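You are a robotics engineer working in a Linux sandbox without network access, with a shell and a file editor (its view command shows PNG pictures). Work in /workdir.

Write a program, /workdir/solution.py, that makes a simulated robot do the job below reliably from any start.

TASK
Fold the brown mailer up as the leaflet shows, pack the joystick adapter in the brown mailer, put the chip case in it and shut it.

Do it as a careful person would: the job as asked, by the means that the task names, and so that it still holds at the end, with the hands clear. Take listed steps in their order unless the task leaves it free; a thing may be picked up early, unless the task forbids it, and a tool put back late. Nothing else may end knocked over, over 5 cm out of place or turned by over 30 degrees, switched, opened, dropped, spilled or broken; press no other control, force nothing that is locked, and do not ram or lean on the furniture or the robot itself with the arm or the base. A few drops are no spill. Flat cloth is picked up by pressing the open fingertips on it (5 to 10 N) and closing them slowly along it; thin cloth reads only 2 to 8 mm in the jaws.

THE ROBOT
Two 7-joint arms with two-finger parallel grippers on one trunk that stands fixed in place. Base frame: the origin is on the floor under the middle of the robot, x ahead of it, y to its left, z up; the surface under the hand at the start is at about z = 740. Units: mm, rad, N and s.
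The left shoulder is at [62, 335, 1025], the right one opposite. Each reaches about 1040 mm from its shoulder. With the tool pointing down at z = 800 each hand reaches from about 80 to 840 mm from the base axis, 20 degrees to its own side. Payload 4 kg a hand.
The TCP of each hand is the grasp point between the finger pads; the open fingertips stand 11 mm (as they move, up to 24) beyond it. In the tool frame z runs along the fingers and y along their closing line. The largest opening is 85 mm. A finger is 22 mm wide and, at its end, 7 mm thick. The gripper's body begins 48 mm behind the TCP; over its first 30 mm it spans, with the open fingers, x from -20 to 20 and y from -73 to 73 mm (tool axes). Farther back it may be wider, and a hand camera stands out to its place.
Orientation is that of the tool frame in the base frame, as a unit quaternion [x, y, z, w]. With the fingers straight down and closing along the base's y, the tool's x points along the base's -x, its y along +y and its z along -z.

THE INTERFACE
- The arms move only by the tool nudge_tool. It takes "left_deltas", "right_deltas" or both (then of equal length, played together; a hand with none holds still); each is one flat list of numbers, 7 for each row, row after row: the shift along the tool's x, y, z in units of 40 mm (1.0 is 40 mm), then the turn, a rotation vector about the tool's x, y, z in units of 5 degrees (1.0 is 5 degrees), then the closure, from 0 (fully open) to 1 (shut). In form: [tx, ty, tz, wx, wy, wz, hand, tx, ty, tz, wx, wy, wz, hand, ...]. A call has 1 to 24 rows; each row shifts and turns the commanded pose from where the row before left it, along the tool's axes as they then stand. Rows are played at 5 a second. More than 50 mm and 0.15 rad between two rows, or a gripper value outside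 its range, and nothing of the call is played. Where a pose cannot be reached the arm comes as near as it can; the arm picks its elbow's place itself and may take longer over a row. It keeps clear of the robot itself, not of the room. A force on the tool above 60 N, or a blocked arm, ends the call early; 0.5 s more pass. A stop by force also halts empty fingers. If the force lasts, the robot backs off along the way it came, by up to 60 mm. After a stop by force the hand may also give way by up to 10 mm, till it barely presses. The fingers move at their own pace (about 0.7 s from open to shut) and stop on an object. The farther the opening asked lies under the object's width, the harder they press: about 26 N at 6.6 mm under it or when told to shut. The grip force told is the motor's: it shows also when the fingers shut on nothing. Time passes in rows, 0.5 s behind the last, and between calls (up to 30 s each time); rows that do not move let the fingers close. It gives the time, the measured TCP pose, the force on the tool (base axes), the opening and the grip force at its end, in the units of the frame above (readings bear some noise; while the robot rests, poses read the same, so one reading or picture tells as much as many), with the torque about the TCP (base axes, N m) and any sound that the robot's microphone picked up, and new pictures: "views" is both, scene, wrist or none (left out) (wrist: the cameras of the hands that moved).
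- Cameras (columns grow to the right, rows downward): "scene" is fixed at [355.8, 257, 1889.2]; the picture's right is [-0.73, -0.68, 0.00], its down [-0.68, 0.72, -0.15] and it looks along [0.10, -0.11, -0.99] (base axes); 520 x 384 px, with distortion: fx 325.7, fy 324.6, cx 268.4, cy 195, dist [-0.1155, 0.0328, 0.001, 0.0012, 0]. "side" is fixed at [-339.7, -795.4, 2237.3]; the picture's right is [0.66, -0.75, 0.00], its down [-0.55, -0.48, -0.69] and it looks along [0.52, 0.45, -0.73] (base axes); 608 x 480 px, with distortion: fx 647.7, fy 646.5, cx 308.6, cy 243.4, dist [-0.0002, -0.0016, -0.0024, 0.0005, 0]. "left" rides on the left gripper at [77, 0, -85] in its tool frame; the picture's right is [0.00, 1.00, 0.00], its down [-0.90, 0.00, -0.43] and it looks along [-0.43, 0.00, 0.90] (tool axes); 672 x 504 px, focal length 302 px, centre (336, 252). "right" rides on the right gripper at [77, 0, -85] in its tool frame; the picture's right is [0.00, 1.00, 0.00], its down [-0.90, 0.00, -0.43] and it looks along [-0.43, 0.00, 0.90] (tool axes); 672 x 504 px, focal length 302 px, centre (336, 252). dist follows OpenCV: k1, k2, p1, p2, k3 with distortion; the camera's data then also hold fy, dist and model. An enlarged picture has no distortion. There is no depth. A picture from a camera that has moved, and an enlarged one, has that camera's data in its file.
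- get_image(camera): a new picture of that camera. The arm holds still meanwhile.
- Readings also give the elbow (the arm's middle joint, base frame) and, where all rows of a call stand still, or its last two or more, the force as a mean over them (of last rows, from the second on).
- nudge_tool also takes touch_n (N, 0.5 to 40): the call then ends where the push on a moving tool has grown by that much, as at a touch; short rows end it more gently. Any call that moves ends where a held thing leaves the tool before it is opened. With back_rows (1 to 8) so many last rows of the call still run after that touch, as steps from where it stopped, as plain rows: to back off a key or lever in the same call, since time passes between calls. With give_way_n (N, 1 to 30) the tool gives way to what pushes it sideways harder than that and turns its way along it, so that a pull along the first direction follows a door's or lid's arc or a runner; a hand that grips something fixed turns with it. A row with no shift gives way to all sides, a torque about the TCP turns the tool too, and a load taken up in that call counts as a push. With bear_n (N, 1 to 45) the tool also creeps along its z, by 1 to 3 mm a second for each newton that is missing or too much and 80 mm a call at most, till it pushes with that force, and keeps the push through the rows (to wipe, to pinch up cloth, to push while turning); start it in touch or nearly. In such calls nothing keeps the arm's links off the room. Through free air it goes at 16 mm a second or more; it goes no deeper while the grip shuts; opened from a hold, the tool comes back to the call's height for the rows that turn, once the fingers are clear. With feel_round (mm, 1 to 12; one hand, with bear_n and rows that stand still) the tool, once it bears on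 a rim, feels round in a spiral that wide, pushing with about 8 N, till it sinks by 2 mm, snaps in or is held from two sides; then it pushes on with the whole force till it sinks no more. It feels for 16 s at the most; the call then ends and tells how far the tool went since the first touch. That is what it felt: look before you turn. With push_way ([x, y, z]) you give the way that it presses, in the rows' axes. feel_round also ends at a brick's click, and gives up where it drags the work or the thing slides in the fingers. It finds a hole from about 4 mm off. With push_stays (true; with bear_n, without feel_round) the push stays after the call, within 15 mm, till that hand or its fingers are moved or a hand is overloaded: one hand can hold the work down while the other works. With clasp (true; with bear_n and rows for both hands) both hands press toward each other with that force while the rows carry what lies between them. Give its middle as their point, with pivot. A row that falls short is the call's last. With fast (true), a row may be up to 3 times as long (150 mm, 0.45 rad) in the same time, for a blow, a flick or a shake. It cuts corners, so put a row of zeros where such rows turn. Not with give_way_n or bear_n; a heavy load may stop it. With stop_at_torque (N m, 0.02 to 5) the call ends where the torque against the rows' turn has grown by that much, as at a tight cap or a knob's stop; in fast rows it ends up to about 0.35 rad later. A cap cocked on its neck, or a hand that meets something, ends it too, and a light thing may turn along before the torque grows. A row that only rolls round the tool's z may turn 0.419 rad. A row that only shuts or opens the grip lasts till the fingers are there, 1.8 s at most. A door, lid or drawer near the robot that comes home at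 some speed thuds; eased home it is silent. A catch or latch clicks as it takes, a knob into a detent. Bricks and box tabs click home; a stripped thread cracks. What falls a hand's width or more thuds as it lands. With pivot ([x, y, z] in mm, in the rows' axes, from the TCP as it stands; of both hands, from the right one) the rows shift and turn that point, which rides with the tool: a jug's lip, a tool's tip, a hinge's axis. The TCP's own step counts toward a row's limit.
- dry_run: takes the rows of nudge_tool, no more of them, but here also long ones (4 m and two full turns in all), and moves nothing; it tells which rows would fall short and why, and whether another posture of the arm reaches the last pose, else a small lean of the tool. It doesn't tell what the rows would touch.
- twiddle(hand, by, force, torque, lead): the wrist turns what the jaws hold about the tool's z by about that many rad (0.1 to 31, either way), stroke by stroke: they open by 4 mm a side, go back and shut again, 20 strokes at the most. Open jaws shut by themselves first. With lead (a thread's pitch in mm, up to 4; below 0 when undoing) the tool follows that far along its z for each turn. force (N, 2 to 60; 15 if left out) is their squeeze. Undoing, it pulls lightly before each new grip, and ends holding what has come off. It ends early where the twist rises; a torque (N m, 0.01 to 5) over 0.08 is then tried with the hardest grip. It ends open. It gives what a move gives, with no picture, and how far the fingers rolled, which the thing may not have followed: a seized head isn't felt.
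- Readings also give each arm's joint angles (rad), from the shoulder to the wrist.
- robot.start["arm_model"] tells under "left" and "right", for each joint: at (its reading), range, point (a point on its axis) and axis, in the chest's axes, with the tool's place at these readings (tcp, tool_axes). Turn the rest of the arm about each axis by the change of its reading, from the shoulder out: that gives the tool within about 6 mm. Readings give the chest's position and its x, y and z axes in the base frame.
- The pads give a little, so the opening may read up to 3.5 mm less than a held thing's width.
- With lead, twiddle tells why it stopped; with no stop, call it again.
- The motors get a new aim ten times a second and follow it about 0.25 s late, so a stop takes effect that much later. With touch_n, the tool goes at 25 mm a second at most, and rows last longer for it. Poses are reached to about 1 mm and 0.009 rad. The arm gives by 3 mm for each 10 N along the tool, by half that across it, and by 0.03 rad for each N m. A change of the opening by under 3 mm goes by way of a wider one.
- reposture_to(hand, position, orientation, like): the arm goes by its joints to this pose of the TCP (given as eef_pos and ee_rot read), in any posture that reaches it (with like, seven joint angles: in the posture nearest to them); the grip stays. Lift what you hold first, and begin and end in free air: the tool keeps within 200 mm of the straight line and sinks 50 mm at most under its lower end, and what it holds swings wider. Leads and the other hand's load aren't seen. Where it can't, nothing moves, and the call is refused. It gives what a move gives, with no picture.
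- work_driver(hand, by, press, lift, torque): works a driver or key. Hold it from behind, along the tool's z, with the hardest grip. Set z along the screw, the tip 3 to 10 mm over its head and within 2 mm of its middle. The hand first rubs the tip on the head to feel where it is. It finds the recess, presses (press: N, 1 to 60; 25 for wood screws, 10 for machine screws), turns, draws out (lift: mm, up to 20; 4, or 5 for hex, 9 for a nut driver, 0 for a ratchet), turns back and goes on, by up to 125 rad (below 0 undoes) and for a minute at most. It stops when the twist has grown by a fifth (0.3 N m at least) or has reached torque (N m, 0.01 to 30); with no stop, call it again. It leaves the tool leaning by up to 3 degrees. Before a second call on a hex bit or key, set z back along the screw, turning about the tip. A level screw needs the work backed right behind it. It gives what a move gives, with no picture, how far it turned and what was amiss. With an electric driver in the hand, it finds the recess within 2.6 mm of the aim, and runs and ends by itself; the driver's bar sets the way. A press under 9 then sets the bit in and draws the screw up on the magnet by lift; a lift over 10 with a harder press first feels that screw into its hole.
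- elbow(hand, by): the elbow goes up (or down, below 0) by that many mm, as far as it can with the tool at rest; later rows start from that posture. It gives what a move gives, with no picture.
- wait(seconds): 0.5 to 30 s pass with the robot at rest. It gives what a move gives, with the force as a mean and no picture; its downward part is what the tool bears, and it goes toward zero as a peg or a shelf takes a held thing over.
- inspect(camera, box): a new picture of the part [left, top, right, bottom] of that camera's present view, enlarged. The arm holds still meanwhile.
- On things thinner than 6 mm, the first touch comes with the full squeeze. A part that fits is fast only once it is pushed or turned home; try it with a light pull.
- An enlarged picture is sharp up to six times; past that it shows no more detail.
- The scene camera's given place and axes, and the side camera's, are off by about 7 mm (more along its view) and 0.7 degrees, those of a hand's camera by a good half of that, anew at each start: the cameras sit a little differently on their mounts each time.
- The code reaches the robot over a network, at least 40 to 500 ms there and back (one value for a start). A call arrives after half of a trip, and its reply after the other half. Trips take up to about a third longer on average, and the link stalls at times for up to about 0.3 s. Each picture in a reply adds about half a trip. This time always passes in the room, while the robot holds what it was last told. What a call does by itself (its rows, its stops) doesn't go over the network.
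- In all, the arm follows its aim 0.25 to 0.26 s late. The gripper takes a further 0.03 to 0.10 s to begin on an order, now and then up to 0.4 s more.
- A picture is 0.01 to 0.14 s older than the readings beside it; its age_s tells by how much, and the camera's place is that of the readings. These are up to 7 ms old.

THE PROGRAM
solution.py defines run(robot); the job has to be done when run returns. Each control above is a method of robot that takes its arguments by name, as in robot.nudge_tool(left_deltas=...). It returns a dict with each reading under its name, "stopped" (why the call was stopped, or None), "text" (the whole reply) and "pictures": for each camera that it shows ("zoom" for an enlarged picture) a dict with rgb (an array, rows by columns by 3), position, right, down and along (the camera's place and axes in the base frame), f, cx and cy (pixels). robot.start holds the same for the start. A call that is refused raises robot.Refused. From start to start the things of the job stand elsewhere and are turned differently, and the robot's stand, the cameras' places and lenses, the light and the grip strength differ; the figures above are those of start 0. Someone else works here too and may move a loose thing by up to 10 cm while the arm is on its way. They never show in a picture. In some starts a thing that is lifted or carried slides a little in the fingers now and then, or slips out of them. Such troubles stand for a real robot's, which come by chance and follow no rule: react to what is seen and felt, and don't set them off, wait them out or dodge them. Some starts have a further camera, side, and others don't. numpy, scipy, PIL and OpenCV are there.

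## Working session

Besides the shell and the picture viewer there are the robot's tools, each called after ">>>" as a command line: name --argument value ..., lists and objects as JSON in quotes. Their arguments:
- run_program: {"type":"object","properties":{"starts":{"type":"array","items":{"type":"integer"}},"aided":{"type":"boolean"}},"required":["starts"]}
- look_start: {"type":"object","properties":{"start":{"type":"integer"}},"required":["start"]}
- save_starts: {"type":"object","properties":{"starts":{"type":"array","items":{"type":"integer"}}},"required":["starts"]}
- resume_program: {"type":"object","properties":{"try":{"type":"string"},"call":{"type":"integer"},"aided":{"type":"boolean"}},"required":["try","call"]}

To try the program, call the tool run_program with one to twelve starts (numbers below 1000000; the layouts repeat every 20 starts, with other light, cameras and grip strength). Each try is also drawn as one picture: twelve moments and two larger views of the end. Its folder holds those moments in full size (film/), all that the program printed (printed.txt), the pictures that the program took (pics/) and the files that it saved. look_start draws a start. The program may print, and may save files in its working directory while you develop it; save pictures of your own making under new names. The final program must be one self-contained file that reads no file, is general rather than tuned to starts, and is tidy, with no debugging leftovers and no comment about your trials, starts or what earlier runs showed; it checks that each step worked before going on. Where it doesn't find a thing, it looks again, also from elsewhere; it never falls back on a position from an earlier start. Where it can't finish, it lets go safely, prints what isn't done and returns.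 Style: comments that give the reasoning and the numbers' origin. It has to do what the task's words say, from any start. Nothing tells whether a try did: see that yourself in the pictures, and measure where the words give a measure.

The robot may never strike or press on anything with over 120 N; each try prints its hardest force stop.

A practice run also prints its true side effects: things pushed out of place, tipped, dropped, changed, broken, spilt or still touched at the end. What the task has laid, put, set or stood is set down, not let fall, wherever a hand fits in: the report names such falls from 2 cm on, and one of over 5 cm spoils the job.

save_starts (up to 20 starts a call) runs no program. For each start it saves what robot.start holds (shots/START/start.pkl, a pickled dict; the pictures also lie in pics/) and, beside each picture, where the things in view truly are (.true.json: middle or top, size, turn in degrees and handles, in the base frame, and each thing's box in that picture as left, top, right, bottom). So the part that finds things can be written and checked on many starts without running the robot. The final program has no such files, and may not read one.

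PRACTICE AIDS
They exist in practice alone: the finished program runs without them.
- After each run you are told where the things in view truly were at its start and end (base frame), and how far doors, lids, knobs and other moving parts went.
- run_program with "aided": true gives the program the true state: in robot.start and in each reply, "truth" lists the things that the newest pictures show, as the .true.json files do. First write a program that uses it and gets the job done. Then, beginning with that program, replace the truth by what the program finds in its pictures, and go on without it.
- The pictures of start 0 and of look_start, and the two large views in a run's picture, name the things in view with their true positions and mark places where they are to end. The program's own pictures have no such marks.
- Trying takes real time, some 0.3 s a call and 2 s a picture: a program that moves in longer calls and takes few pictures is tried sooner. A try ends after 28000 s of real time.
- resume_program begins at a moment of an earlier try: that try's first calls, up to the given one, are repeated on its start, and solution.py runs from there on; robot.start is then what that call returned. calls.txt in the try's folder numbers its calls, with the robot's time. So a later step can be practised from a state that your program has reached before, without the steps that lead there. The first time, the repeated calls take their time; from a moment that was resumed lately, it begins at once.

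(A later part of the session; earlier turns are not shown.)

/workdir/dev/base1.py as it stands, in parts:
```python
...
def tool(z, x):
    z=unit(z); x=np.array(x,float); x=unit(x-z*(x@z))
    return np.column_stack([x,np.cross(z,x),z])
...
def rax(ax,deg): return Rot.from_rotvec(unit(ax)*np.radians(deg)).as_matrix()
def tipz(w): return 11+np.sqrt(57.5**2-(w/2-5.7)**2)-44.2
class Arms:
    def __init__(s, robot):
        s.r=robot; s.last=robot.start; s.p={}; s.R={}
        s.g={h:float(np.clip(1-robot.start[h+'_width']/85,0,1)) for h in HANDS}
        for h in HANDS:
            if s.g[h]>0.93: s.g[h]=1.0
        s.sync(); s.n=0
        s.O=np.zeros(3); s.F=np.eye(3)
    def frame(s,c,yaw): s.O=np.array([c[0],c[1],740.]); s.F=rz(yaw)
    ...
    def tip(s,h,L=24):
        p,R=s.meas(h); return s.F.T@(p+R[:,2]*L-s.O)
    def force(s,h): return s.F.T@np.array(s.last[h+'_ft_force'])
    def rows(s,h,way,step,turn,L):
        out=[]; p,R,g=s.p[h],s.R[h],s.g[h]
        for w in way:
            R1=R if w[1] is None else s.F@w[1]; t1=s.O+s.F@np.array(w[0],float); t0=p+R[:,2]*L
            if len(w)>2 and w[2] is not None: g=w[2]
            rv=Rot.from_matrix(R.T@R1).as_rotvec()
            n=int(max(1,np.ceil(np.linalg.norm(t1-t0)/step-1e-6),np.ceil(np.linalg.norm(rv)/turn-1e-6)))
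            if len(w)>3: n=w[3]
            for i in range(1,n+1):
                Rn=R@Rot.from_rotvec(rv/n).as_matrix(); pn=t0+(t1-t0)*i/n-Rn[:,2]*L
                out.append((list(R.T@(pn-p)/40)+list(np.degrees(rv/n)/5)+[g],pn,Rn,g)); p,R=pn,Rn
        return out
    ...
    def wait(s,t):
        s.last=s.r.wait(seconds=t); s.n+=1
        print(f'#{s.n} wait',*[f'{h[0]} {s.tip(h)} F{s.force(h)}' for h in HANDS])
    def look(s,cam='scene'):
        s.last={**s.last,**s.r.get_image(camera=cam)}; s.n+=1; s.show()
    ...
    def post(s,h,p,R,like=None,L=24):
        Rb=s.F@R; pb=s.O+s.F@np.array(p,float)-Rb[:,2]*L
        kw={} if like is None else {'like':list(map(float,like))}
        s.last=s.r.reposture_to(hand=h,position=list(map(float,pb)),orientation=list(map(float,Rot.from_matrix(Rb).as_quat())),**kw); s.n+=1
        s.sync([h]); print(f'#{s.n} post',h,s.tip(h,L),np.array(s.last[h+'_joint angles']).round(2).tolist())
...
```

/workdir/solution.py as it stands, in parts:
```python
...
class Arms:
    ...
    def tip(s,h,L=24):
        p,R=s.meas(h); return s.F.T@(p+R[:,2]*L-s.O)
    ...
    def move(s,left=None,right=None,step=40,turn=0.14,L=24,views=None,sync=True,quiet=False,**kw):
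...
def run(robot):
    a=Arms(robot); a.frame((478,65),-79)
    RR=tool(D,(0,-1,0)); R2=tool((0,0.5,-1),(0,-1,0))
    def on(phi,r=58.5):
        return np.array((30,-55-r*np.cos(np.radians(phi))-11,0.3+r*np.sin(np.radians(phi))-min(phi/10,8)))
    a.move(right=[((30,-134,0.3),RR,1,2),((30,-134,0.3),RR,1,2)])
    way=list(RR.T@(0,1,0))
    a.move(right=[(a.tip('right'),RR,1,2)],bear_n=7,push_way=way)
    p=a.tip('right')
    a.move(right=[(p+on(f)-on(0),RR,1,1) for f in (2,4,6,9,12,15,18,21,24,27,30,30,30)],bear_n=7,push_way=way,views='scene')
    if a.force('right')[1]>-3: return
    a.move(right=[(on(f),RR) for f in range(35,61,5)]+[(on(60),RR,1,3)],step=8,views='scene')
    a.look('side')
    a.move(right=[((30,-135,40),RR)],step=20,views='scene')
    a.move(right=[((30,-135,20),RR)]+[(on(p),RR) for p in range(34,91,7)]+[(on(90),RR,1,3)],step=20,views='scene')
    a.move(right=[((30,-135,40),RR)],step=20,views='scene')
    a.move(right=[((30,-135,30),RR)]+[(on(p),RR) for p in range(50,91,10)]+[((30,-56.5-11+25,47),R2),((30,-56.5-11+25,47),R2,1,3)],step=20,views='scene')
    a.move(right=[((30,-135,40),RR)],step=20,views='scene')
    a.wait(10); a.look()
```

>>> resume_program --try "runs/012_start16" --call 5 --aided true

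```text
start 16: the program ran to its end; ended at 15 s after 3 calls; force stops 0; side effects: mailer is still touched; picture: runs/013_start16/film.png
truly, at the start (base frame, mm): brown mailer middle [478.0, 65.0, 741.0], turned -79.0 degrees; joystick adapter middle [417.0, 369.0, 748.0], turned 88.0 degrees; brown mailer inside top [482.0, 66.0, 743.0], turned -79.0 degrees; chip case middle [435.0, -211.0, 748.0], turned 39.0 degrees; brown mailer right wall top middle [508.0, -90.0, 741.0], turned to 0.0 degrees (shut 90.0, open 0.0); brown mailer right inner wall middle [514.0, -123.0, 741.0], turned to 0.0 degrees (shut 90.0, open 0.0); brown mailer right outer wall middle [501.0, -57.0, 741.0], turned to -0.0 degrees (shut 90.0, open 0.0); brown mailer right back ear middle [584.0, -32.0, 741.0], turned to 0.0 degrees (shut 90.0, open 0.0); brown mailer left inner wall middle [442.0, 253.0, 741.0], turned to 0.0 degrees (shut 90.0, open 0.0); brown mailer right front ear middle [415.0, -64.0, 741.0], turned to -0.0 degrees (shut 90.0, open 0.0); brown mailer left back ear middle [540.0, 194.0, 741.0], turned to 0.0 degrees (shut 90.0, open 0.0); brown mailer left wall top middle [448.0, 220.0, 741.0], turned to 0.0 degrees (shut 90.0, open 0.0); brown mailer left lid wing middle [628.0, 200.0, 741.0], turned to 0.0 degrees (shut 90.0, open 0.0); brown mailer left outer wall middle [455.0, 187.0, 741.0], turned to -0.0 degrees (shut 90.0, open 0.0); brown mailer right lid wing middle [668.0, -5.0, 741.0], turned to 0.0 degrees (shut 90.0, open 0.0); brown mailer back wall middle [564.0, 81.0, 741.0], turned to -0.0 degrees (shut 90.0, open 0.0)
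truly, at the end (base frame, mm): brown mailer middle [480.0, 64.0, 741.0], turned -79.0 degrees; joystick adapter middle [417.0, 369.0, 748.0], turned 88.0 degrees; brown mailer inside top [484.0, 65.0, 743.0], turned -79.0 degrees; chip case middle [435.0, -211.0, 748.0], turned 39.0 degrees; brown mailer front wall middle [395.0, 48.0, 741.0], turned to 0.0 degrees (shut 90.0, open 0.0); brown mailer back wall middle [565.0, 81.0, 742.0], turned to 0.0 degrees (shut 90.0, open 0.0); brown mailer right front ear middle [418.0, -65.0, 742.0], turned to 0.0 degrees (shut 90.0, open 0.0); brown mailer right outer wall middle [504.0, -57.0, 742.0], turned to 0.1 degrees (shut 90.0, open 0.0); brown mailer right back ear middle [586.0, -32.0, 742.0], turned to 0.0 degrees (shut 90.0, open 0.0); brown mailer right wall top middle [510.0, -91.0, 742.0], turned to -0.0 degrees (shut 90.0, open 0.0); brown mailer left outer wall middle [456.0, 186.0, 742.0], turned to 0.2 degrees (shut 90.0, open 0.0); brown mailer left back ear middle [542.0, 194.0, 742.0], turned to 0.0 degrees (shut 90.0, open 0.0); brown mailer left front ear middle [374.0, 160.0, 742.0], turned to 0.0 degrees (shut 90.0, open 0.0); brown mailer lid middle [649.0, 98.0, 742.0], turned to -0.1 degrees (shut 90.0, open 0.0); brown mailer right inner wall middle [517.0, -123.0, 742.0], turned to -0.0 degrees (shut 90.0, open 0.0); brown mailer left wall top middle [449.0, 219.0, 742.0], turned to -0.0 degrees (shut 90.0, open 0.0)
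truly, parts that move: brown mailer right wall top turns from 90 (shut) to 0 (open) degrees: 0 at the start, 0 to 0 on the way, -0 at the end; brown mailer right inner wall turns from 90 (shut) to 0 (open) degrees: 0 at the start, 0 to 0 on the way, -0 at the end; brown mailer right outer wall turns from 90 (shut) to 0 (open) degrees: -0 at the start, -0 to 0.1 on the way, 0.1 at the end; brown mailer right back ear turns from 90 (shut) to 0 (open) degrees: 0 at the start, 0 to 0 on the way, 0 at the end; brown mailer left inner wall turns from 90 (shut) to 0 (open) degrees: 0 at the start, 0 to 0 on the way, 0 at the end; brown mailer right front ear turns from 90 (shut) to 0 (open) degrees: -0 at the start, -0 to -0 on the way, 0 at the end; brown mailer left back ear turns from 90 (shut) to 0 (open) degrees: 0 at the start, 0 to 0 on the way, 0 at the end; brown mailer left wall top turns from 90 (shut) to 0 (open) degrees: 0 at the start, 0 to 0 on the way, -0 at the end
#1 r [  30.  -134.     0.3] -> [  30.7 -133.2   -0.1] e0.1 F [-0.6  0.4  0.7] w 0.1  
#2 r [  30.7 -133.2   -0.1] -> [  30.1 -128.5    0.5] e0.1 F [-0.5 -0.4 -0.5] w 0.1  
#3 r [  30.1 -120.7   26.8] -> [  30.7 -103.8   25.8] e0.5 F [ 0.4 -0.1  0. ] w 0.1  
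   T 15.3s M[1.4 1.8 1. ] y-79.0 t0
```

```bash
cd /workdir; python3 - <<'EOF'
s=open('solution.py').read()
s=s.replace("a.move(right=[(a.tip('right'),RR,1,2)],bear_n=7,push_way=way)","a.move(right=[(a.tip('right'),RR,1,10)],bear_n=7,push_way=way)")
s=s.replace("for f in (2,4,6,9,12,15,18,21,24,27,30,30,30)","for f in (0,0,1,2,4,6,9,12,15,18,21,24,27,30,30,30)")
open('solution.py','w').write(s)
EOF
```

```text
(no output)
```

>>> resume_program --try "runs/012_start16" --call 5 --aided true

```text
start 16: the program ran to its end; ended at 18 s after 3 calls; force stops 0; side effects: mailer is still touched; picture: runs/014_start16/film.png
truly, at the start (base frame, mm): brown mailer middle [478.0, 65.0, 741.0], turned -79.0 degrees; joystick adapter middle [417.0, 369.0, 748.0], turned 88.0 degrees; brown mailer inside top [482.0, 66.0, 743.0], turned -79.0 degrees; chip case middle [435.0, -211.0, 748.0], turned 39.0 degrees; brown mailer right wall top middle [508.0, -90.0, 741.0], turned to 0.0 degrees (shut 90.0, open 0.0); brown mailer right inner wall middle [514.0, -123.0, 741.0], turned to 0.0 degrees (shut 90.0, open 0.0); brown mailer right outer wall middle [501.0, -57.0, 741.0], turned to -0.0 degrees (shut 90.0, open 0.0); brown mailer right back ear middle [584.0, -32.0, 741.0], turned to 0.0 degrees (shut 90.0, open 0.0); brown mailer left inner wall middle [442.0, 253.0, 741.0], turned to 0.0 degrees (shut 90.0, open 0.0); brown mailer right front ear middle [415.0, -64.0, 741.0], turned to -0.0 degrees (shut 90.0, open 0.0); brown mailer left back ear middle [540.0, 194.0, 741.0], turned to 0.0 degrees (shut 90.0, open 0.0); brown mailer left wall top middle [448.0, 220.0, 741.0], turned to 0.0 degrees (shut 90.0, open 0.0); brown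 mailer left lid wing middle [628.0, 200.0, 741.0], turned to 0.0 degrees (shut 90.0, open 0.0); brown mailer left outer wall middle [455.0, 187.0, 741.0], turned to -0.0 degrees (shut 90.0, open 0.0); brown mailer right lid wing middle [668.0, -5.0, 741.0], turned to 0.0 degrees (shut 90.0, open 0.0); brown mailer back wall middle [564.0, 81.0, 741.0], turned to -0.0 degrees (shut 90.0, open 0.0)
truly, at the end (base frame, mm): brown mailer middle [481.0, 64.0, 741.0], turned -79.0 degrees; joystick adapter middle [417.0, 369.0, 748.0], turned 88.0 degrees; brown mailer inside top [485.0, 65.0, 743.0], turned -79.0 degrees; chip case middle [435.0, -211.0, 748.0], turned 39.0 degrees; brown mailer front wall middle [396.0, 47.0, 741.0], turned to 0.0 degrees (shut 90.0, open 0.0); brown mailer back wall middle [566.0, 81.0, 741.0], turned to 0.0 degrees (shut 90.0, open 0.0); brown mailer right front ear middle [419.0, -65.0, 742.0], turned to 0.0 degrees (shut 90.0, open 0.0); brown mailer right outer wall middle [505.0, -57.0, 742.0], turned to 0.1 degrees (shut 90.0, open 0.0); brown mailer right back ear middle [587.0, -32.0, 742.0], turned to 0.0 degrees (shut 90.0, open 0.0); brown mailer right wall top middle [511.0, -91.0, 742.0], turned to -0.0 degrees (shut 90.0, open 0.0); brown mailer left outer wall middle [457.0, 186.0, 742.0], turned to 0.0 degrees (shut 90.0, open 0.0); brown mailer left back ear middle [543.0, 194.0, 742.0], turned to 0.0 degrees (shut 90.0, open 0.0); brown mailer left front ear middle [374.0, 160.0, 742.0], turned to 0.0 degrees (shut 90.0, open 0.0); brown mailer lid middle [650.0, 98.0, 742.0], turned to 0.0 degrees (shut 90.0, open 0.0); brown mailer right inner wall middle [518.0, -123.0, 742.0], turned to -0.0 degrees (shut 90.0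, open 0.0); brown mailer left wall top middle [450.0, 219.0, 742.0], turned to -0.0 degrees (shut 90.0, open 0.0)
truly, parts that move: brown mailer right wall top turns from 90 (shut) to 0 (open) degrees: 0 at the start, 0 to 0 on the way, -0 at the end; brown mailer right inner wall turns from 90 (shut) to 0 (open) degrees: 0 at the start, 0 to 0 on the way, -0 at the end; brown mailer right outer wall turns from 90 (shut) to 0 (open) degrees: -0 at the start, -0 to 0.1 on the way, 0.1 at the end; brown mailer right back ear turns from 90 (shut) to 0 (open) degrees: 0 at the start, 0 to 0 on the way, 0 at the end; brown mailer left inner wall turns from 90 (shut) to 0 (open) degrees: 0 at the start, 0 to 0 on the way, 0 at the end; brown mailer right front ear turns from 90 (shut) to 0 (open) degrees: -0 at the start, -0 to -0 on the way, 0 at the end; brown mailer left back ear turns from 90 (shut) to 0 (open) degrees: 0 at the start, 0 to 0 on the way, 0 at the end; brown mailer left wall top turns from 90 (shut) to 0 (open) degrees: 0 at the start, 0 to 0 on the way, -0 at the end
#1 r [  30.  -134.     0.3] -> [  30.7 -133.3   -0.1] e0.1 F [-0.6  0.4  0.7] w 0.1  
#2 r [  30.7 -133.3   -0.1] -> [  30.6 -126.6    0.2] e0.6 F [ 0.2 -7.6  3.1] w 0.1  
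#3 r [  30.6 -118.8   26.5] -> [  30.8 -103.4   26.4] e0.5 F [-0.4 -0.3 -0.2] w 0.1  
   T 17.5s M[1.6 2.8 1. ] y-79.0 t0
```

```bash
cd /workdir; cat dev/base1.py > solution.py; cat >> solution.py <<'EOF'
def run(robot):
    a=Arms(robot); a.frame((478,65),-79)
    RL=tool((0.2,-0.6,-1),(-1,0,0)); RR=tool((0,0.06,-1),(1,0,0))
    a.move(right=[((200,-100,200),None,0)],left=[((-150,50,200),None,1)])
    a.post('right',(35,-82,60),RR,L=11)
    a.post('left',(30,20,60),RL)
    a.move(left=[((30,20,10),RL)])
    a.move(left=[(a.tip('left'),RL,1,6)],bear_n=30,push_stays=True,push_way=list(RL.T@D))
    def on(phi,r=60):
        return np.array((35,-55-r*np.cos(np.radians(phi))+42.5,3.0+r*np.sin(np.radians(phi))))
    way=list(RR.T@(0,1,0))
    for N in (4,7,11,16):
        a.move(right=[((35,-80,10),RR),((35,-80,2.7),RR,0,2),((35,-80,2.7),RR,0,2)],L=11)
        a.move(right=[(a.tip('right',11),RR,0,9)],bear_n=N,push_way=way,L=11)
        p=a.tip('right',11)
        a.move(right=[(p+on(f)-on(0),RR,0,1) for f in (0,1,2,4,6,9,12,15,18,21,24,27,30,30,30)],bear_n=N,push_way=way,L=11)
        if a.force('right')[1]<-2: break
    else: return
    a.look('side')
    a.move(right=[(on(f,58.5)-(0,0,(f-30)/5),RR) for f in range(35,56,5)]+[(on(55,58.5)-(0,0,5),RR,0,3)],step=8,views='scene',L=11)
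    a.move(right=[((35,-90,60),RR)],step=10,views='scene',L=11)
    a.look('side')
EOF
```

```text
(no output)
```

>>> run_program --starts '[16]' --aided true

```text
start 16: the program ran to its end; ended at 34 s after 12 calls; force stops 0; side effects: mailer is still touched; picture: runs/015_start16/film.png
truly, at the start (base frame, mm): brown mailer middle [478.0, 65.0, 741.0], turned -79.0 degrees; joystick adapter middle [417.0, 369.0, 748.0], turned 88.0 degrees; brown mailer inside top [482.0, 66.0, 743.0], turned -79.0 degrees; chip case middle [435.0, -211.0, 748.0], turned 39.0 degrees; brown mailer right wall top middle [508.0, -90.0, 741.0], turned to 0.0 degrees (shut 90.0, open 0.0); brown mailer right inner wall middle [514.0, -123.0, 741.0], turned to 0.0 degrees (shut 90.0, open 0.0); brown mailer right outer wall middle [501.0, -57.0, 741.0], turned to -0.0 degrees (shut 90.0, open 0.0); brown mailer right back ear middle [584.0, -32.0, 741.0], turned to 0.0 degrees (shut 90.0, open 0.0); brown mailer left inner wall middle [442.0, 253.0, 741.0], turned to 0.0 degrees (shut 90.0, open 0.0); brown mailer right front ear middle [415.0, -64.0, 741.0], turned to -0.0 degrees (shut 90.0, open 0.0); brown mailer left back ear middle [540.0, 194.0, 741.0], turned to 0.0 degrees (shut 90.0, open 0.0); brown mailer left wall top middle [448.0, 220.0, 741.0], turned to 0.0 degrees (shut 90.0, open 0.0); brown mailer left lid wing middle [628.0, 200.0, 741.0], turned to 0.0 degrees (shut 90.0, open 0.0); brown mailer left outer wall middle [455.0, 187.0, 741.0], turned to -0.0 degrees (shut 90.0, open 0.0); brown mailer right lid wing middle [668.0, -5.0, 741.0], turned to 0.0 degrees (shut 90.0, open 0.0); brown mailer back wall middle [564.0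, 81.0, 741.0], turned to -0.0 degrees (shut 90.0, open 0.0)
truly, at the end (base frame, mm): brown mailer middle [480.0, 64.0, 741.0], turned -79.0 degrees; joystick adapter middle [417.0, 369.0, 748.0], turned 88.0 degrees; brown mailer inside top [484.0, 65.0, 743.0], turned -79.0 degrees; chip case middle [435.0, -211.0, 748.0], turned 39.0 degrees; brown mailer back wall middle [566.0, 81.0, 742.0], turned to 0.1 degrees (shut 90.0, open 0.0); brown mailer front wall middle [395.0, 48.0, 742.0], turned to 0.1 degrees (shut 90.0, open 0.0); brown mailer right outer wall middle [504.0, -57.0, 742.0], turned to 0.3 degrees (shut 90.0, open 0.0); brown mailer right back ear middle [586.0, -32.0, 742.0], turned to 0.0 degrees (shut 90.0, open 0.0); brown mailer right front ear middle [418.0, -65.0, 742.0], turned to 0.0 degrees (shut 90.0, open 0.0); brown mailer right wall top middle [510.0, -91.0, 742.0], turned to -0.0 degrees (shut 90.0, open 0.0); brown mailer lid middle [650.0, 97.0, 742.0], turned to -0.0 degrees (shut 90.0, open 0.0); brown mailer left back ear middle [543.0, 193.0, 742.0], turned to 0.1 degrees (shut 90.0, open 0.0); brown mailer left outer wall middle [457.0, 186.0, 742.0], turned to 0.0 degrees (shut 90.0, open 0.0); brown mailer right lid wing middle [670.0, -5.0, 742.0], turned to -0.0 degrees (shut 90.0, open 0.0); brown mailer left front ear middle [375.0, 161.0, 742.0], turned to 0.0 degrees (shut 90.0, open 0.0); brown mailer right inner wall middle [517.0, -123.0, 742.0], turned to -0.0 degrees (shut 90.0, open 0.0)
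truly, parts that move: brown mailer right wall top turns from 90 (shut) to 0 (open) degrees: 0 at the start, 0 to 0 on the way, -0 at the end; brown mailer right inner wall turns from 90 (shut) to 0 (open) degrees: 0 at the start, 0 to 0 on the way, -0 at the end; brown mailer right outer wall turns from 90 (shut) to 0 (open) degrees: -0 at the start, -0 to 0.3 on the way, 0.3 at the end; brown mailer right back ear turns from 90 (shut) to 0 (open) degrees: 0 at the start, 0 to 0 on the way, 0 at the end; brown mailer left inner wall turns from 90 (shut) to 0 (open) degrees: 0 at the start, 0 to 0 on the way, 0 at the end; brown mailer right front ear turns from 90 (shut) to 0 (open) degrees: -0 at the start, -0 to -0 on the way, 0 at the end; brown mailer left back ear turns from 90 (shut) to 0 (open) degrees: 0 at the start, 0 to 0.1 on the way, 0.1 at the end; brown mailer left wall top turns from 90 (shut) to 0 (open) degrees: 0 at the start, 0 to 0 on the way, 0 at the end
#1 l [-150.   50.  200.] -> [-149.7   49.9  200.2] e0.2 F [-0.9 -0.2  0.1] w 0.0  
#1 r [ 200. -100.  200.] -> [199.7 -99.5 199.3] e0.2 F [0.  0.2 0.5] w 85.2  
#2 post right [ 35.  -81.8  60. ] [1.38, 0.85, 0.94, 1.76, -0.82, 0.92, -1.47]
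#3 post left [29.5 20.5 60.6] [0.37, 1.03, 0.11, 1.07, -0.49, 1.48, -1.95]
#4 l [30. 20. 10.] -> [30.  19.5  9.5] e0.3 F [-1.3  0.6 -0.6] w 0.0  
#5 l [30.  19.5  9.5] -> [30.5 19.7  4.8] e0.5 F [-6.5 -4.8 29.2] w 0.0  
#6 r [ 35.  -80.    2.7] -> [ 35.1 -81.1   2.5] e0.4 F [ 0.2 -0.4 -0.2] w 85.2  
#7 r [ 35.1 -81.1   2.5] -> [ 35.  -74.4   2.4] e0.3 F [-0.9 -3.9  0.9] w 85.2  
#8 r [ 35.  -66.4  32.4] -> [ 35.3 -54.6  32.5] e0.6 F [ 1.3 -2.7  0.2] w 84.9  
   T 28.4s M[ 1.  -0.2  1. ] y-79.0 t0
#10 r [ 35.  -46.1  45.9] -> [ 34.2 -52.   41.9] e0.4 F [  1.6 -10.7  -3.1] w 83.3  
   T 30.9s M[1.4 1.8 1. ] y-79.0 t0
#11 r [ 35. -90.  60.] -> [ 35.3 -83.2  63.8] e0.2 F [-0.4  0.3  1.1] w 85.1  
   T 33.4s M[1.4 1.8 1. ] y-79.0 t0
   T 33.4s M[1.4 1.8 1. ] y-79.0 t0
```

```bash
cd /workdir; ls runs/015_start16/pics/*.png runs/015_start16/film; python3 - <<'EOF'
import cv2,glob,numpy as np
fs=sorted(glob.glob('runs/015_start16/pics/0[0-9][1-9]*.png')+glob.glob('runs/015_start16/pics/01*.png'))
fs=sorted(set(fs)); ims=[]
for f in fs:
    im=cv2.imread(f)
    c=im[100:300,130:370] if 'scene' in f else im[140:340,190:430]
    ims.append(cv2.resize(np.clip(c*1.5,0,255).astype('u1'),None,fx=2,fy=2,interpolation=cv2.INTER_CUBIC))
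print(fs)
cv2.imwrite('tmp/m.png',np.hstack(ims[:3]))
EOF
```

```text
runs/015_start16/pics/000_left.png
runs/015_start16/pics/000_right.png
runs/015_start16/pics/000_scene.png
runs/015_start16/pics/000_side.png
runs/015_start16/pics/012_side.png
runs/015_start16/pics/013_scene.png
runs/015_start16/pics/014_scene.png
runs/015_start16/pics/015_side.png

runs/015_start16/film:
00_0s.png
01_14s.png
02_14s.png
03_20s.png
04_20s.png
05_28s.png
06_28s.png
07_31s.png
08_31s.png
09_33s.png
10_33s.png
11_34s.png
['runs/015_start16/pics/012_side.png', 'runs/015_start16/pics/013_scene.png', 'runs/015_start16/pics/014_scene.png', 'runs/015_start16/pics/015_side.png']
```

View /workdir/tmp/m.png

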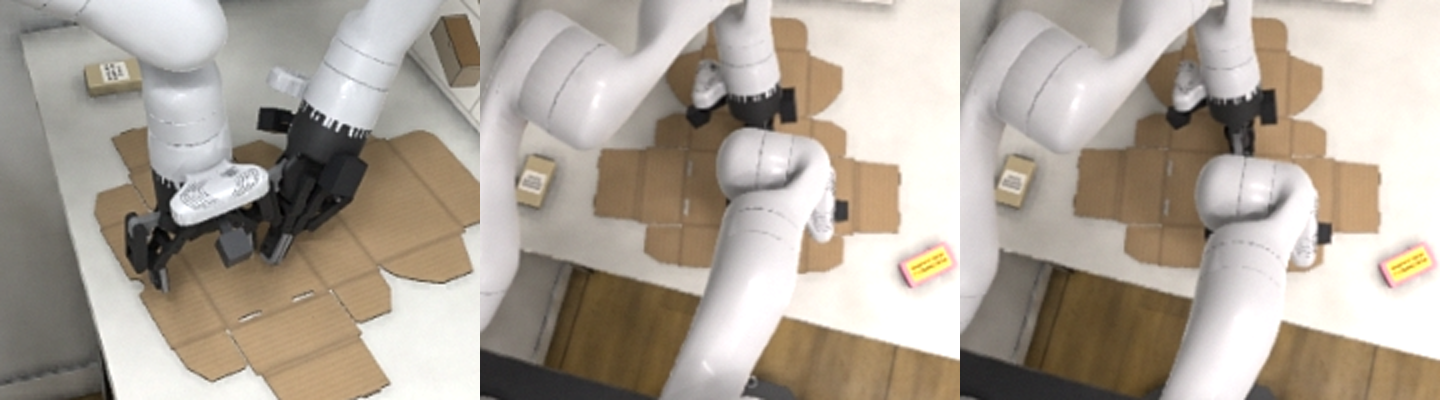

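```bash
cd /workdir; cat dev/base1.py > solution.py; cat >> solution.py <<'EOF'
def run(robot):
    a=Arms(robot); a.frame((478,65),-79)
    RR=tool((0,0.06,-1),(1,0,0))
    def on(phi,r=60):
        return np.array((35,-55-r*np.cos(np.radians(phi))+42.5,3.0+r*np.sin(np.radians(phi))))
    way=list(RR.T@(0,1,0))
    for N in (7,11,16):
        a.move(right=[((35,-78,10),RR),((35,-78,2.2),RR,0,2),((35,-78,2.2),RR,0,2)],L=11)
        a.move(right=[(a.tip('right',11),RR,0,9)],bear_n=N,push_way=way,L=11)
        p=a.tip('right',11)
        a.move(right=[(p+on(f)-on(0),RR,0,1) for f in (0,1,2,4,6,9,12,12,12)],bear_n=N,push_way=way,L=11,views='wrist')
        if a.force('right')[1]<-2: break
    else: return
    print(a.last['text'])
    a.move(right=[(on(f,58.5),RR) for f in (15,20,25,30,30,30)],step=8,views='wrist',L=11)
    a.move(right=[((35,-90,40),RR)],step=10,views='wrist',L=11)
    robot.inspect(camera='left',box=[236,200,436,350])
EOF
```

```text
(no output)
```

>>> resume_program --try "runs/015_start16" --call 5 --aided true

```text
start 16: the program ran to its end; ended at 31 s after 6 calls; force stops 0; side effects: mailer is still touched; picture: runs/016_start16/film.png
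truly, at the start (base frame, mm): brown mailer middle [478.0, 65.0, 741.0], turned -79.0 degrees; joystick adapter middle [417.0, 369.0, 748.0], turned 88.0 degrees; brown mailer inside top [482.0, 66.0, 743.0], turned -79.0 degrees; chip case middle [435.0, -211.0, 748.0], turned 39.0 degrees; brown mailer right wall top middle [508.0, -90.0, 741.0], turned to 0.0 degrees (shut 90.0, open 0.0); brown mailer right inner wall middle [514.0, -123.0, 741.0], turned to 0.0 degrees (shut 90.0, open 0.0); brown mailer right outer wall middle [501.0, -57.0, 741.0], turned to -0.0 degrees (shut 90.0, open 0.0); brown mailer right back ear middle [584.0, -32.0, 741.0], turned to 0.0 degrees (shut 90.0, open 0.0); brown mailer left inner wall middle [442.0, 253.0, 741.0], turned to 0.0 degrees (shut 90.0, open 0.0); brown mailer right front ear middle [415.0, -64.0, 741.0], turned to -0.0 degrees (shut 90.0, open 0.0); brown mailer left back ear middle [540.0, 194.0, 741.0], turned to 0.0 degrees (shut 90.0, open 0.0); brown mailer left wall top middle [448.0, 220.0, 741.0], turned to 0.0 degrees (shut 90.0, open 0.0); brown mailer left lid wing middle [628.0, 200.0, 741.0], turned to 0.0 degrees (shut 90.0, open 0.0); brown mailer left outer wall middle [455.0, 187.0, 741.0], turned to -0.0 degrees (shut 90.0, open 0.0); brown mailer right lid wing middle [668.0, -5.0, 741.0], turned to 0.0 degrees (shut 90.0, open 0.0); brown mailer back wall middle [564.0, 81.0, 741.0], turned to -0.0 degrees (shut 90.0, open 0.0)
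truly, at the end (base frame, mm): brown mailer middle [481.0, 64.0, 741.0], turned -79.0 degrees; joystick adapter middle [417.0, 369.0, 748.0], turned 88.0 degrees; brown mailer inside top [485.0, 65.0, 743.0], turned -79.0 degrees; chip case middle [435.0, -211.0, 748.0], turned 39.0 degrees; brown mailer front wall middle [396.0, 47.0, 742.0], turned to 0.1 degrees (shut 90.0, open 0.0); brown mailer back wall middle [566.0, 81.0, 742.0], turned to 0.1 degrees (shut 90.0, open 0.0); brown mailer right front ear middle [419.0, -65.0, 742.0], turned to 0.0 degrees (shut 90.0, open 0.0); brown mailer right outer wall middle [504.0, -58.0, 742.0], turned to 0.2 degrees (shut 90.0, open 0.0); brown mailer right back ear middle [587.0, -32.0, 742.0], turned to 0.0 degrees (shut 90.0, open 0.0); brown mailer right wall top middle [511.0, -91.0, 742.0], turned to 0.0 degrees (shut 90.0, open 0.0); brown mailer lid middle [650.0, 97.0, 742.0], turned to -0.1 degrees (shut 90.0, open 0.0); brown mailer left back ear middle [543.0, 193.0, 742.0], turned to 0.0 degrees (shut 90.0, open 0.0); brown mailer left outer wall middle [457.0, 186.0, 741.0], turned to 0.0 degrees (shut 90.0, open 0.0); brown mailer left front ear middle [374.0, 160.0, 742.0], turned to 0.0 degrees (shut 90.0, open 0.0); brown mailer right lid wing middle [671.0, -5.0, 742.0], turned to 0.0 degrees (shut 90.0, open 0.0); brown mailer right inner wall middle [517.0, -123.0, 742.0], turned to -0.0 degrees (shut 90.0, open 0.0)
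truly, parts that move: brown mailer right wall top turns from 90 (shut) to 0 (open) degrees: 0 at the start, 0 to 0 on the way, 0 at the end; brown mailer right inner wall turns from 90 (shut) to 0 (open) degrees: 0 at the start, 0 to 0 on the way, -0 at the end; brown mailer right outer wall turns from 90 (shut) to 0 (open) degrees: -0 at the start, -0 to 0.2 on the way, 0.2 at the end; brown mailer right back ear turns from 90 (shut) to 0 (open) degrees: 0 at the start, 0 to 0 on the way, 0 at the end; brown mailer left inner wall turns from 90 (shut) to 0 (open) degrees: 0 at the start, 0 to 0 on the way, 0 at the end; brown mailer right front ear turns from 90 (shut) to 0 (open) degrees: -0 at the start, -0 to -0 on the way, 0 at the end; brown mailer left back ear turns from 90 (shut) to 0 (open) degrees: 0 at the start, 0 to 0 on the way, 0 at the end; brown mailer left wall top turns from 90 (shut) to 0 (open) degrees: 0 at the start, 0 to 0 on the way, 0 at the end
#1 r [ 35.  -78.    2.2] -> [ 35.2 -78.6   2.5] e0.1 F [-0.3  0.3  2.6] w 85.2  
#2 r [ 35.2 -78.6   2.5] -> [ 34.7 -74.5   2. ] e0.9 F [-0.8 -7.5  4.9] w 85.7  
#3 r [ 34.7 -73.2  14.5] -> [ 35.6 -72.7  11.9] e0.5 F [ 1.  -6.1 -1. ] w 85.2  
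   T 27.0s M[1.2 0.8 1. ] y-79.0 t0 fw=8
time_s: 27.0
left_eef_pos: [515.8, 44.6, 764.9]
left_ee_rot: [0.594, 0.754, -0.258, -0.108]
left_ft_force: [-5.2, 5.4, 29.0]
left_mean force: [-4.72, 4.59, 28.61]
left_still pressing with: 30
left_moment: [0.27, 0.45, -0.02]
left_width: 0.1
left_grip_force: 36.0
left_joint angles: [0.363, 1.121, 0.086, 1.07, -0.487, 1.395, -1.922]
left_elbow: [417.0, 201.1, 1209.6]
right_eef_pos: [412.7, 16.1, 762.9]
right_ee_rot: [0.771, -0.636, 0.023, -0.025]
right_ft_force: [-5.8, -2.1, -1.0]
right_mean force: [-6.19, -1.62, -1.47]
right_moment: [0.0, 0.04, 0.02]
right_width: 85.2
right_grip_force: 1.1
right_joint angles: [1.33, 0.937, 0.88, 1.766, -0.922, 0.834, -1.408]
right_elbow: [149.3, -2.4, 1272.0]
right joints allow a turn about the tool's z of: [1.745, -6.109]
chest position: [-0.7, 0.0, 1024.7]
chest axes: [[1.0, 0.0, 0.0007], [0.0, 1.0, 0.0], [-0.0007, 0.0, 1.0]]
#4 r [ 35.  -63.2  32.2] -> [ 34.5 -58.8  34.9] e0.6 F [ 1.4 -0.5  0.6] w 85.2  
   T 29.0s M[1.6 2.8 1. ] y-79.0 t0
#5 r [ 35. -90.  40.] -> [ 35.1 -89.5  40.2] e0.3 F [0.3 0.4 0.5] w 85.2  
   T 30.6s M[1.6 2.8 1. ] y-79.0 t0
```

```bash
cd /workdir; python3 - <<'EOF'
s=open('dev/base1.py').read()
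s=s.replace("R[:,2]*L","R@LV(L)").replace("Rn[:,2]*L","Rn@LV(L)").replace("Rb[:,2]*L","Rb@LV(L)")
s=s.replace("class Arms:","def LV(L): return np.array([0,0,L],float) if np.isscalar(L) else np.array(L,float)\nclass Arms:")
s=s.replace("def force(s,h): return s.F.T@np.array(s.last[h+'_ft_force'])","def force(s,h): return s.F.T@np.array(s.last.get(h+'_mean force',s.last[h+'_ft_force']))")
open('dev/base1.py','w').write(s)
EOF
cat dev/base1.py > solution.py; cat >> solution.py <<'EOF'
def run(robot):
    a=Arms(robot); a.frame((478,65),-79)
    R0=tool((0,0.06,-1),(1,0,0)); L=(0,42.5,11)
    print((R0@L))
    def RR(t): return rax((1,0,0),t)@R0
    def on(phi,r=60):
        return np.array((35,-55-r*np.cos(np.radians(phi)),r*np.sin(np.radians(phi))))
    way=list(R0.T@(0,1,0))
    N=10
    a.move(right=[((35,-120,8),R0),((35,-120,0),R0,0,2),((35,-120,0),R0,0,2)],L=L)
    a.move(right=[(a.tip('right',L),R0,0,9)],bear_n=N,push_way=way,L=L)
    p=a.tip('right',L)
    a.move(right=[(p+on(f)-on(0),RR(max(0,f-4)*1.5),0,1) for f in (0,1,2,4,6,8,10,12,14,16,18,20,22,22,22)],bear_n=N,push_way=way,L=L,views='wrist')
    if a.force('right')[1]>-1: return
    p=a.tip('right',L)
    a.move(right=[(p+(0,3,0),RR(45),0,4),(p+(0,3,0),RR(45),0,3)],L=L,views='wrist')
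    def P(f): return on(f,45)+(0,-2*np.sin(np.radians(f)),0)
    a.move(right=[(P(45),RR(45),0,4),(P(45),RR(45),0,3)],L=L,views='wrist')
    a.move(right=[(P(60),RR(45),0,4),(P(60),RR(45),0,3)],L=L,views='wrist')
    a.move(right=[(P(40),RR(45),0,3),((35,-110,10),RR(45),0,3),((35,-110,10),RR(45),0,2)],L=L,views='wrist')
    a.move(right=[(P(60),RR(45),0,3),(P(75),RR(45),0,2),(P(90),RR(45),0,2),(P(90),RR(45),0,3)],L=L,views='wrist')
    a.move(right=[(P(60),RR(45),0,3),((35,-105,20),RR(45),0,3),((35,-105,20),RR(45),0,2)],L=L,views='wrist')
    a.move(right=[(P(90),RR(45),0,4),(P(105),RR(45),0,2),(P(120),RR(45),0,2),(P(120),RR(45),0,3)],L=L,views='wrist')
    a.move(right=[(P(90),RR(45),0,3),((35,-100,30),RR(45),0,3),((35,-100,30),RR(45),0,2)],L=L,views='wrist')
    a.wait(10); a.look('right')
EOF
```

```text
(no output)
```

>>> resume_program --try "runs/015_start16" --call 5 --aided true

```text
start 16: the program ran to its end; ended at 58 s after 13 calls; force stops 0; side effects: mailer is still touched; picture: runs/017_start16/film.png
truly, at the start (base frame, mm): brown mailer middle [478.0, 65.0, 741.0], turned -79.0 degrees; joystick adapter middle [417.0, 369.0, 748.0], turned 88.0 degrees; brown mailer inside top [482.0, 66.0, 743.0], turned -79.0 degrees; chip case middle [435.0, -211.0, 748.0], turned 39.0 degrees; brown mailer right wall top middle [508.0, -90.0, 741.0], turned to 0.0 degrees (shut 90.0, open 0.0); brown mailer right inner wall middle [514.0, -123.0, 741.0], turned to 0.0 degrees (shut 90.0, open 0.0); brown mailer right outer wall middle [501.0, -57.0, 741.0], turned to -0.0 degrees (shut 90.0, open 0.0); brown mailer right back ear middle [584.0, -32.0, 741.0], turned to 0.0 degrees (shut 90.0, open 0.0); brown mailer left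 inner wall middle [442.0, 253.0, 741.0], turned to 0.0 degrees (shut 90.0, open 0.0); brown mailer right front ear middle [415.0, -64.0, 741.0], turned to -0.0 degrees (shut 90.0, open 0.0); brown mailer left back ear middle [540.0, 194.0, 741.0], turned to 0.0 degrees (shut 90.0, open 0.0); brown mailer left wall top middle [448.0, 220.0, 741.0], turned to 0.0 degrees (shut 90.0, open 0.0); brown mailer left lid wing middle [628.0, 200.0, 741.0], turned to 0.0 degrees (shut 90.0, open 0.0); brown mailer left outer wall middle [455.0, 187.0, 741.0], turned to -0.0 degrees (shut 90.0, open 0.0); brown mailer right lid wing middle [668.0, -5.0, 741.0], turned to 0.0 degrees (shut 90.0, open 0.0); brown mailer back wall middle [564.0, 81.0, 741.0], turned to -0.0 degrees (shut 90.0, open 0.0)
truly, at the end (base frame, mm): brown mailer middle [488.0, 65.0, 741.0], turned -79.0 degrees; joystick adapter middle [417.0, 369.0, 748.0], turned 88.0 degrees; brown mailer inside top [492.0, 66.0, 743.0], turned -79.0 degrees; chip case middle [435.0, -211.0, 748.0], turned 39.0 degrees; brown mailer back wall middle [574.0, 82.0, 742.0], turned to 0.1 degrees (shut 90.0, open 0.0); brown mailer front wall middle [403.0, 48.0, 744.0], turned to 4.5 degrees (shut 90.0, open 0.0); brown mailer right outer wall middle [512.0, -57.0, 742.0], turned to 0.8 degrees (shut 90.0, open 0.0); brown mailer right front ear middle [427.0, -64.0, 744.0], turned to 0.0 degrees (shut 90.0, open 0.0); brown mailer right back ear middle [595.0, -31.0, 742.0], turned to 0.5 degrees (shut 90.0, open 0.0); brown mailer right wall top middle [519.0, -90.0, 742.0], turned to 0.0 degrees (shut 90.0, open 0.0); brown mailer lid middle [657.0, 99.0, 742.0], turned to -0.2 degrees (shut 90.0, open 0.0);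 brown mailer left back ear middle [550.0, 194.0, 742.0], turned to 0.1 degrees (shut 90.0, open 0.0); brown mailer left outer wall middle [464.0, 187.0, 742.0], turned to 0.1 degrees (shut 90.0, open 0.0); brown mailer left front ear middle [382.0, 161.0, 744.0], turned to 0.0 degrees (shut 90.0, open 0.0); brown mailer right lid wing middle [678.0, -4.0, 742.0], turned to -0.0 degrees (shut 90.0, open 0.0); brown mailer right inner wall middle [525.0, -122.0, 743.0], turned to -0.0 degrees (shut 90.0, open 0.0)
truly, parts that move: brown mailer right wall top turns from 90 (shut) to 0 (open) degrees: 0 at the start, 0 to 0 on the way, 0 at the end; brown mailer right inner wall turns from 90 (shut) to 0 (open) degrees: 0 at the start, 0 to 0 on the way, -0 at the end; brown mailer right outer wall turns from 90 (shut) to 0 (open) degrees: -0 at the start, -0 to 0.9 on the way, 0.8 at the end; brown mailer right back ear turns from 90 (shut) to 0 (open) degrees: 0 at the start, 0 to 0.5 on the way, 0.5 at the end; brown mailer left inner wall turns from 90 (shut) to 0 (open) degrees: 0 at the start, 0 to 0 on the way, 0 at the end; brown mailer right front ear turns from 90 (shut) to 0 (open) degrees: -0 at the start, -0 to -0 on the way, 0 at the end; brown mailer left back ear turns from 90 (shut) to 0 (open) degrees: 0 at the start, 0 to 0.1 on the way, 0.1 at the end; brown mailer left wall top turns from 90 (shut) to 0 (open) degrees: 0 at the start, 0 to 0 on the way, 0 at the end
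[  0.  -41.8 -13.5]
#1 r [  35. -120.    0.] -> [  35.  -121.1    0.1] e0.5 F [0.3 0.4 0.8] w 85.2  
#2 r [  35.  -121.1    0.1] -> [  35.3 -114.9    0.2] e1.0 F [ 1.5 -9.4  4.4] w 85.6  
#3 r [  35.3 -110.5   22.7] -> [  36.1 -108.3   19.9] e0.7 F [ 0.2 -9.7 -1.5] w 85.6  
   T 28.2s M[1.9 4.7 1. ] y-79.0 t0 fw=18 row=1
#4 r [  36.1 -105.3   19.9] -> [  36.2 -107.4   20.9] e0.6 F [  1.4 -12.2   0.5] w 85.6  
   T 30.4s M[1.9 4.7 1. ] y-79.0 t0 fw=18 row=1
#5 r [ 35.  -88.2  31.8] -> [ 33.9 -79.7  33.9] e1.6 F [0.3 0.  0.2] w 85.3  
   T 32.6s M[ 2.1 10.8  1. ] y-79.0 t0 fw=4 row=1
#6 r [ 35.  -79.2  39. ] -> [ 35.3 -78.8  38.7] e0.3 F [ 0.1  0.2 -0.2] w 85.3  
   T 34.7s M[ 2.1 10.8  1. ] y-79.0 t0 fw=4 row=1
#7 r [  35. -110.   10.] -> [  35.  -110.4   10.6] e0.3 F [-0.   0.1  0.1] w 85.3  
   T 37.0s M[1.9 9.8 1. ] y-79.0 t0 fw=4 row=1
#8 r [ 35. -57.  45.] -> [ 35.1 -57.   44.8] e0.5 F [0.4 0.1 0. ] w 85.3  
   T 39.8s M[1.9 9.8 1. ] y-79.0 t0 fw=4 row=1
#9 r [  35. -105.   20.] -> [  35.3 -105.1   20.1] e0.3 F [0.3 0.2 0. ] w 85.3  
   T 42.1s M[1.9 9.8 1. ] y-79.0 t0 fw=4 row=1
#10 r [ 35.  -34.2  39. ] -> [ 34.1 -34.7  38.6] e0.5 F [ 0.3 -3.2  2. ] w 86.1  
   T 45.1s M[1.9 9.8 1. ] y-79.0 t0 fw=4 row=1
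#11 r [  35. -100.   30.] -> [ 34.7 -99.7  29.2] e0.4 F [-0.1 -0.3  0.4] w 85.2  
   T 47.4s M[1.9 9.8 1. ] y-79.0 t0 fw=4 row=1
#12 wait l [32.4 26.7  4.7] F[-2.4  4.6 29.4] r [ 34.9 -61.6  52.3] F[-0.1  0.   0. ]
   T 58.1s M[1.9 9.8 1. ] y-79.0 t0 fw=4 row=1
```

```bash
cd /workdir; cat runs/017_start16/calls.txt | tr '\n' ';'; cat dev/base1.py > solution.py; cat >> solution.py <<'EOF'
def run(robot):
    a=Arms(robot); a.frame((488,65),-79)
    R0=tool((0,0.06,-1),(1,0,0)); L=(0,42.5,11)
    def RR(t): return rax((1,0,0),t)@R0
    def on(phi,r=60):
        return np.array((35,-56.5-r*np.cos(np.radians(phi)),r*np.sin(np.radians(phi))))
    way=list(R0.T@(0,1,0))
    N=7
    a.move(right=[((35,-121,12),R0),((35,-121,0),R0,0,2),((35,-121,0),R0,0,2)],L=L)
    a.move(right=[(a.tip('right',L),R0,0,7)],bear_n=N,push_way=way,L=L)
    p=a.tip('right',L)
    a.move(right=[(p+on(f)-on(0),RR(f*2.),0,1) for f in (0,2,4,6,8,10,12,14,16,18,20,22,22,22)],bear_n=N,push_way=way,L=L,views='wrist')
    if a.force('right')[1]>-0.5: return
    def P(f): return on(f,45)+(0,-2*np.sin(np.radians(f)),0)
    p=a.tip('right',L)
    a.move(right=[(p+(0,10,-10),RR(45),0,4),(P(30),RR(45),0,4),(P(30),RR(45),0,3)],L=L,views='wrist')
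    a.move(right=[(P(45),RR(45),0,4),(P(45),RR(45),0,3)],L=L,views='wrist')
    a.move(right=[(P(60),RR(45),0,4),(P(60),RR(45),0,3)],L=L,views='wrist')
    a.move(right=[(P(40),RR(45),0,3),((35,-110,10),RR(45),0,3),((35,-110,10),RR(45),0,2)],L=L,views='wrist')
    a.move(right=[(P(60),RR(45),0,3),(P(75),RR(45),0,2),(P(90),RR(45),0,2),(P(90),RR(45),0,3)],L=L,views='wrist')
    a.move(right=[(P(60),RR(45),0,3),((35,-105,20),RR(45),0,3),((35,-105,20),RR(45),0,2)],L=L,views='wrist')
    a.move(right=[(P(90),RR(45),0,4),(P(105),RR(45),0,2),(P(120),RR(45),0,2),(P(120),RR(45),0,3)],L=L,views='wrist')
    a.move(right=[(P(90),RR(45),0,3),((35,-100,30),RR(45),0,3),((35,-100,30),RR(45),0,2)],L=L,views='wrist')
    a.wait(10); a.look('right')
EOF
```

```text
1 1.4 s nudge_tool;2 13.7 s reposture_to;3 17.3 s reposture_to;4 18.4 s nudge_tool;5 20.2 s nudge_tool;6 22.1 s nudge_tool;7 24.5 s nudge_tool;8 28.2 s nudge_tool;9 30.4 s nudge_tool;10 32.6 s nudge_tool;11 34.7 s nudge_tool;12 37.0 s nudge_tool;13 39.8 s nudge_tool;14 42.1 s nudge_tool;15 45.1 s nudge_tool;16 47.4 s nudge_tool;17 58.1 s wait;18 58.3 s get_image;
```

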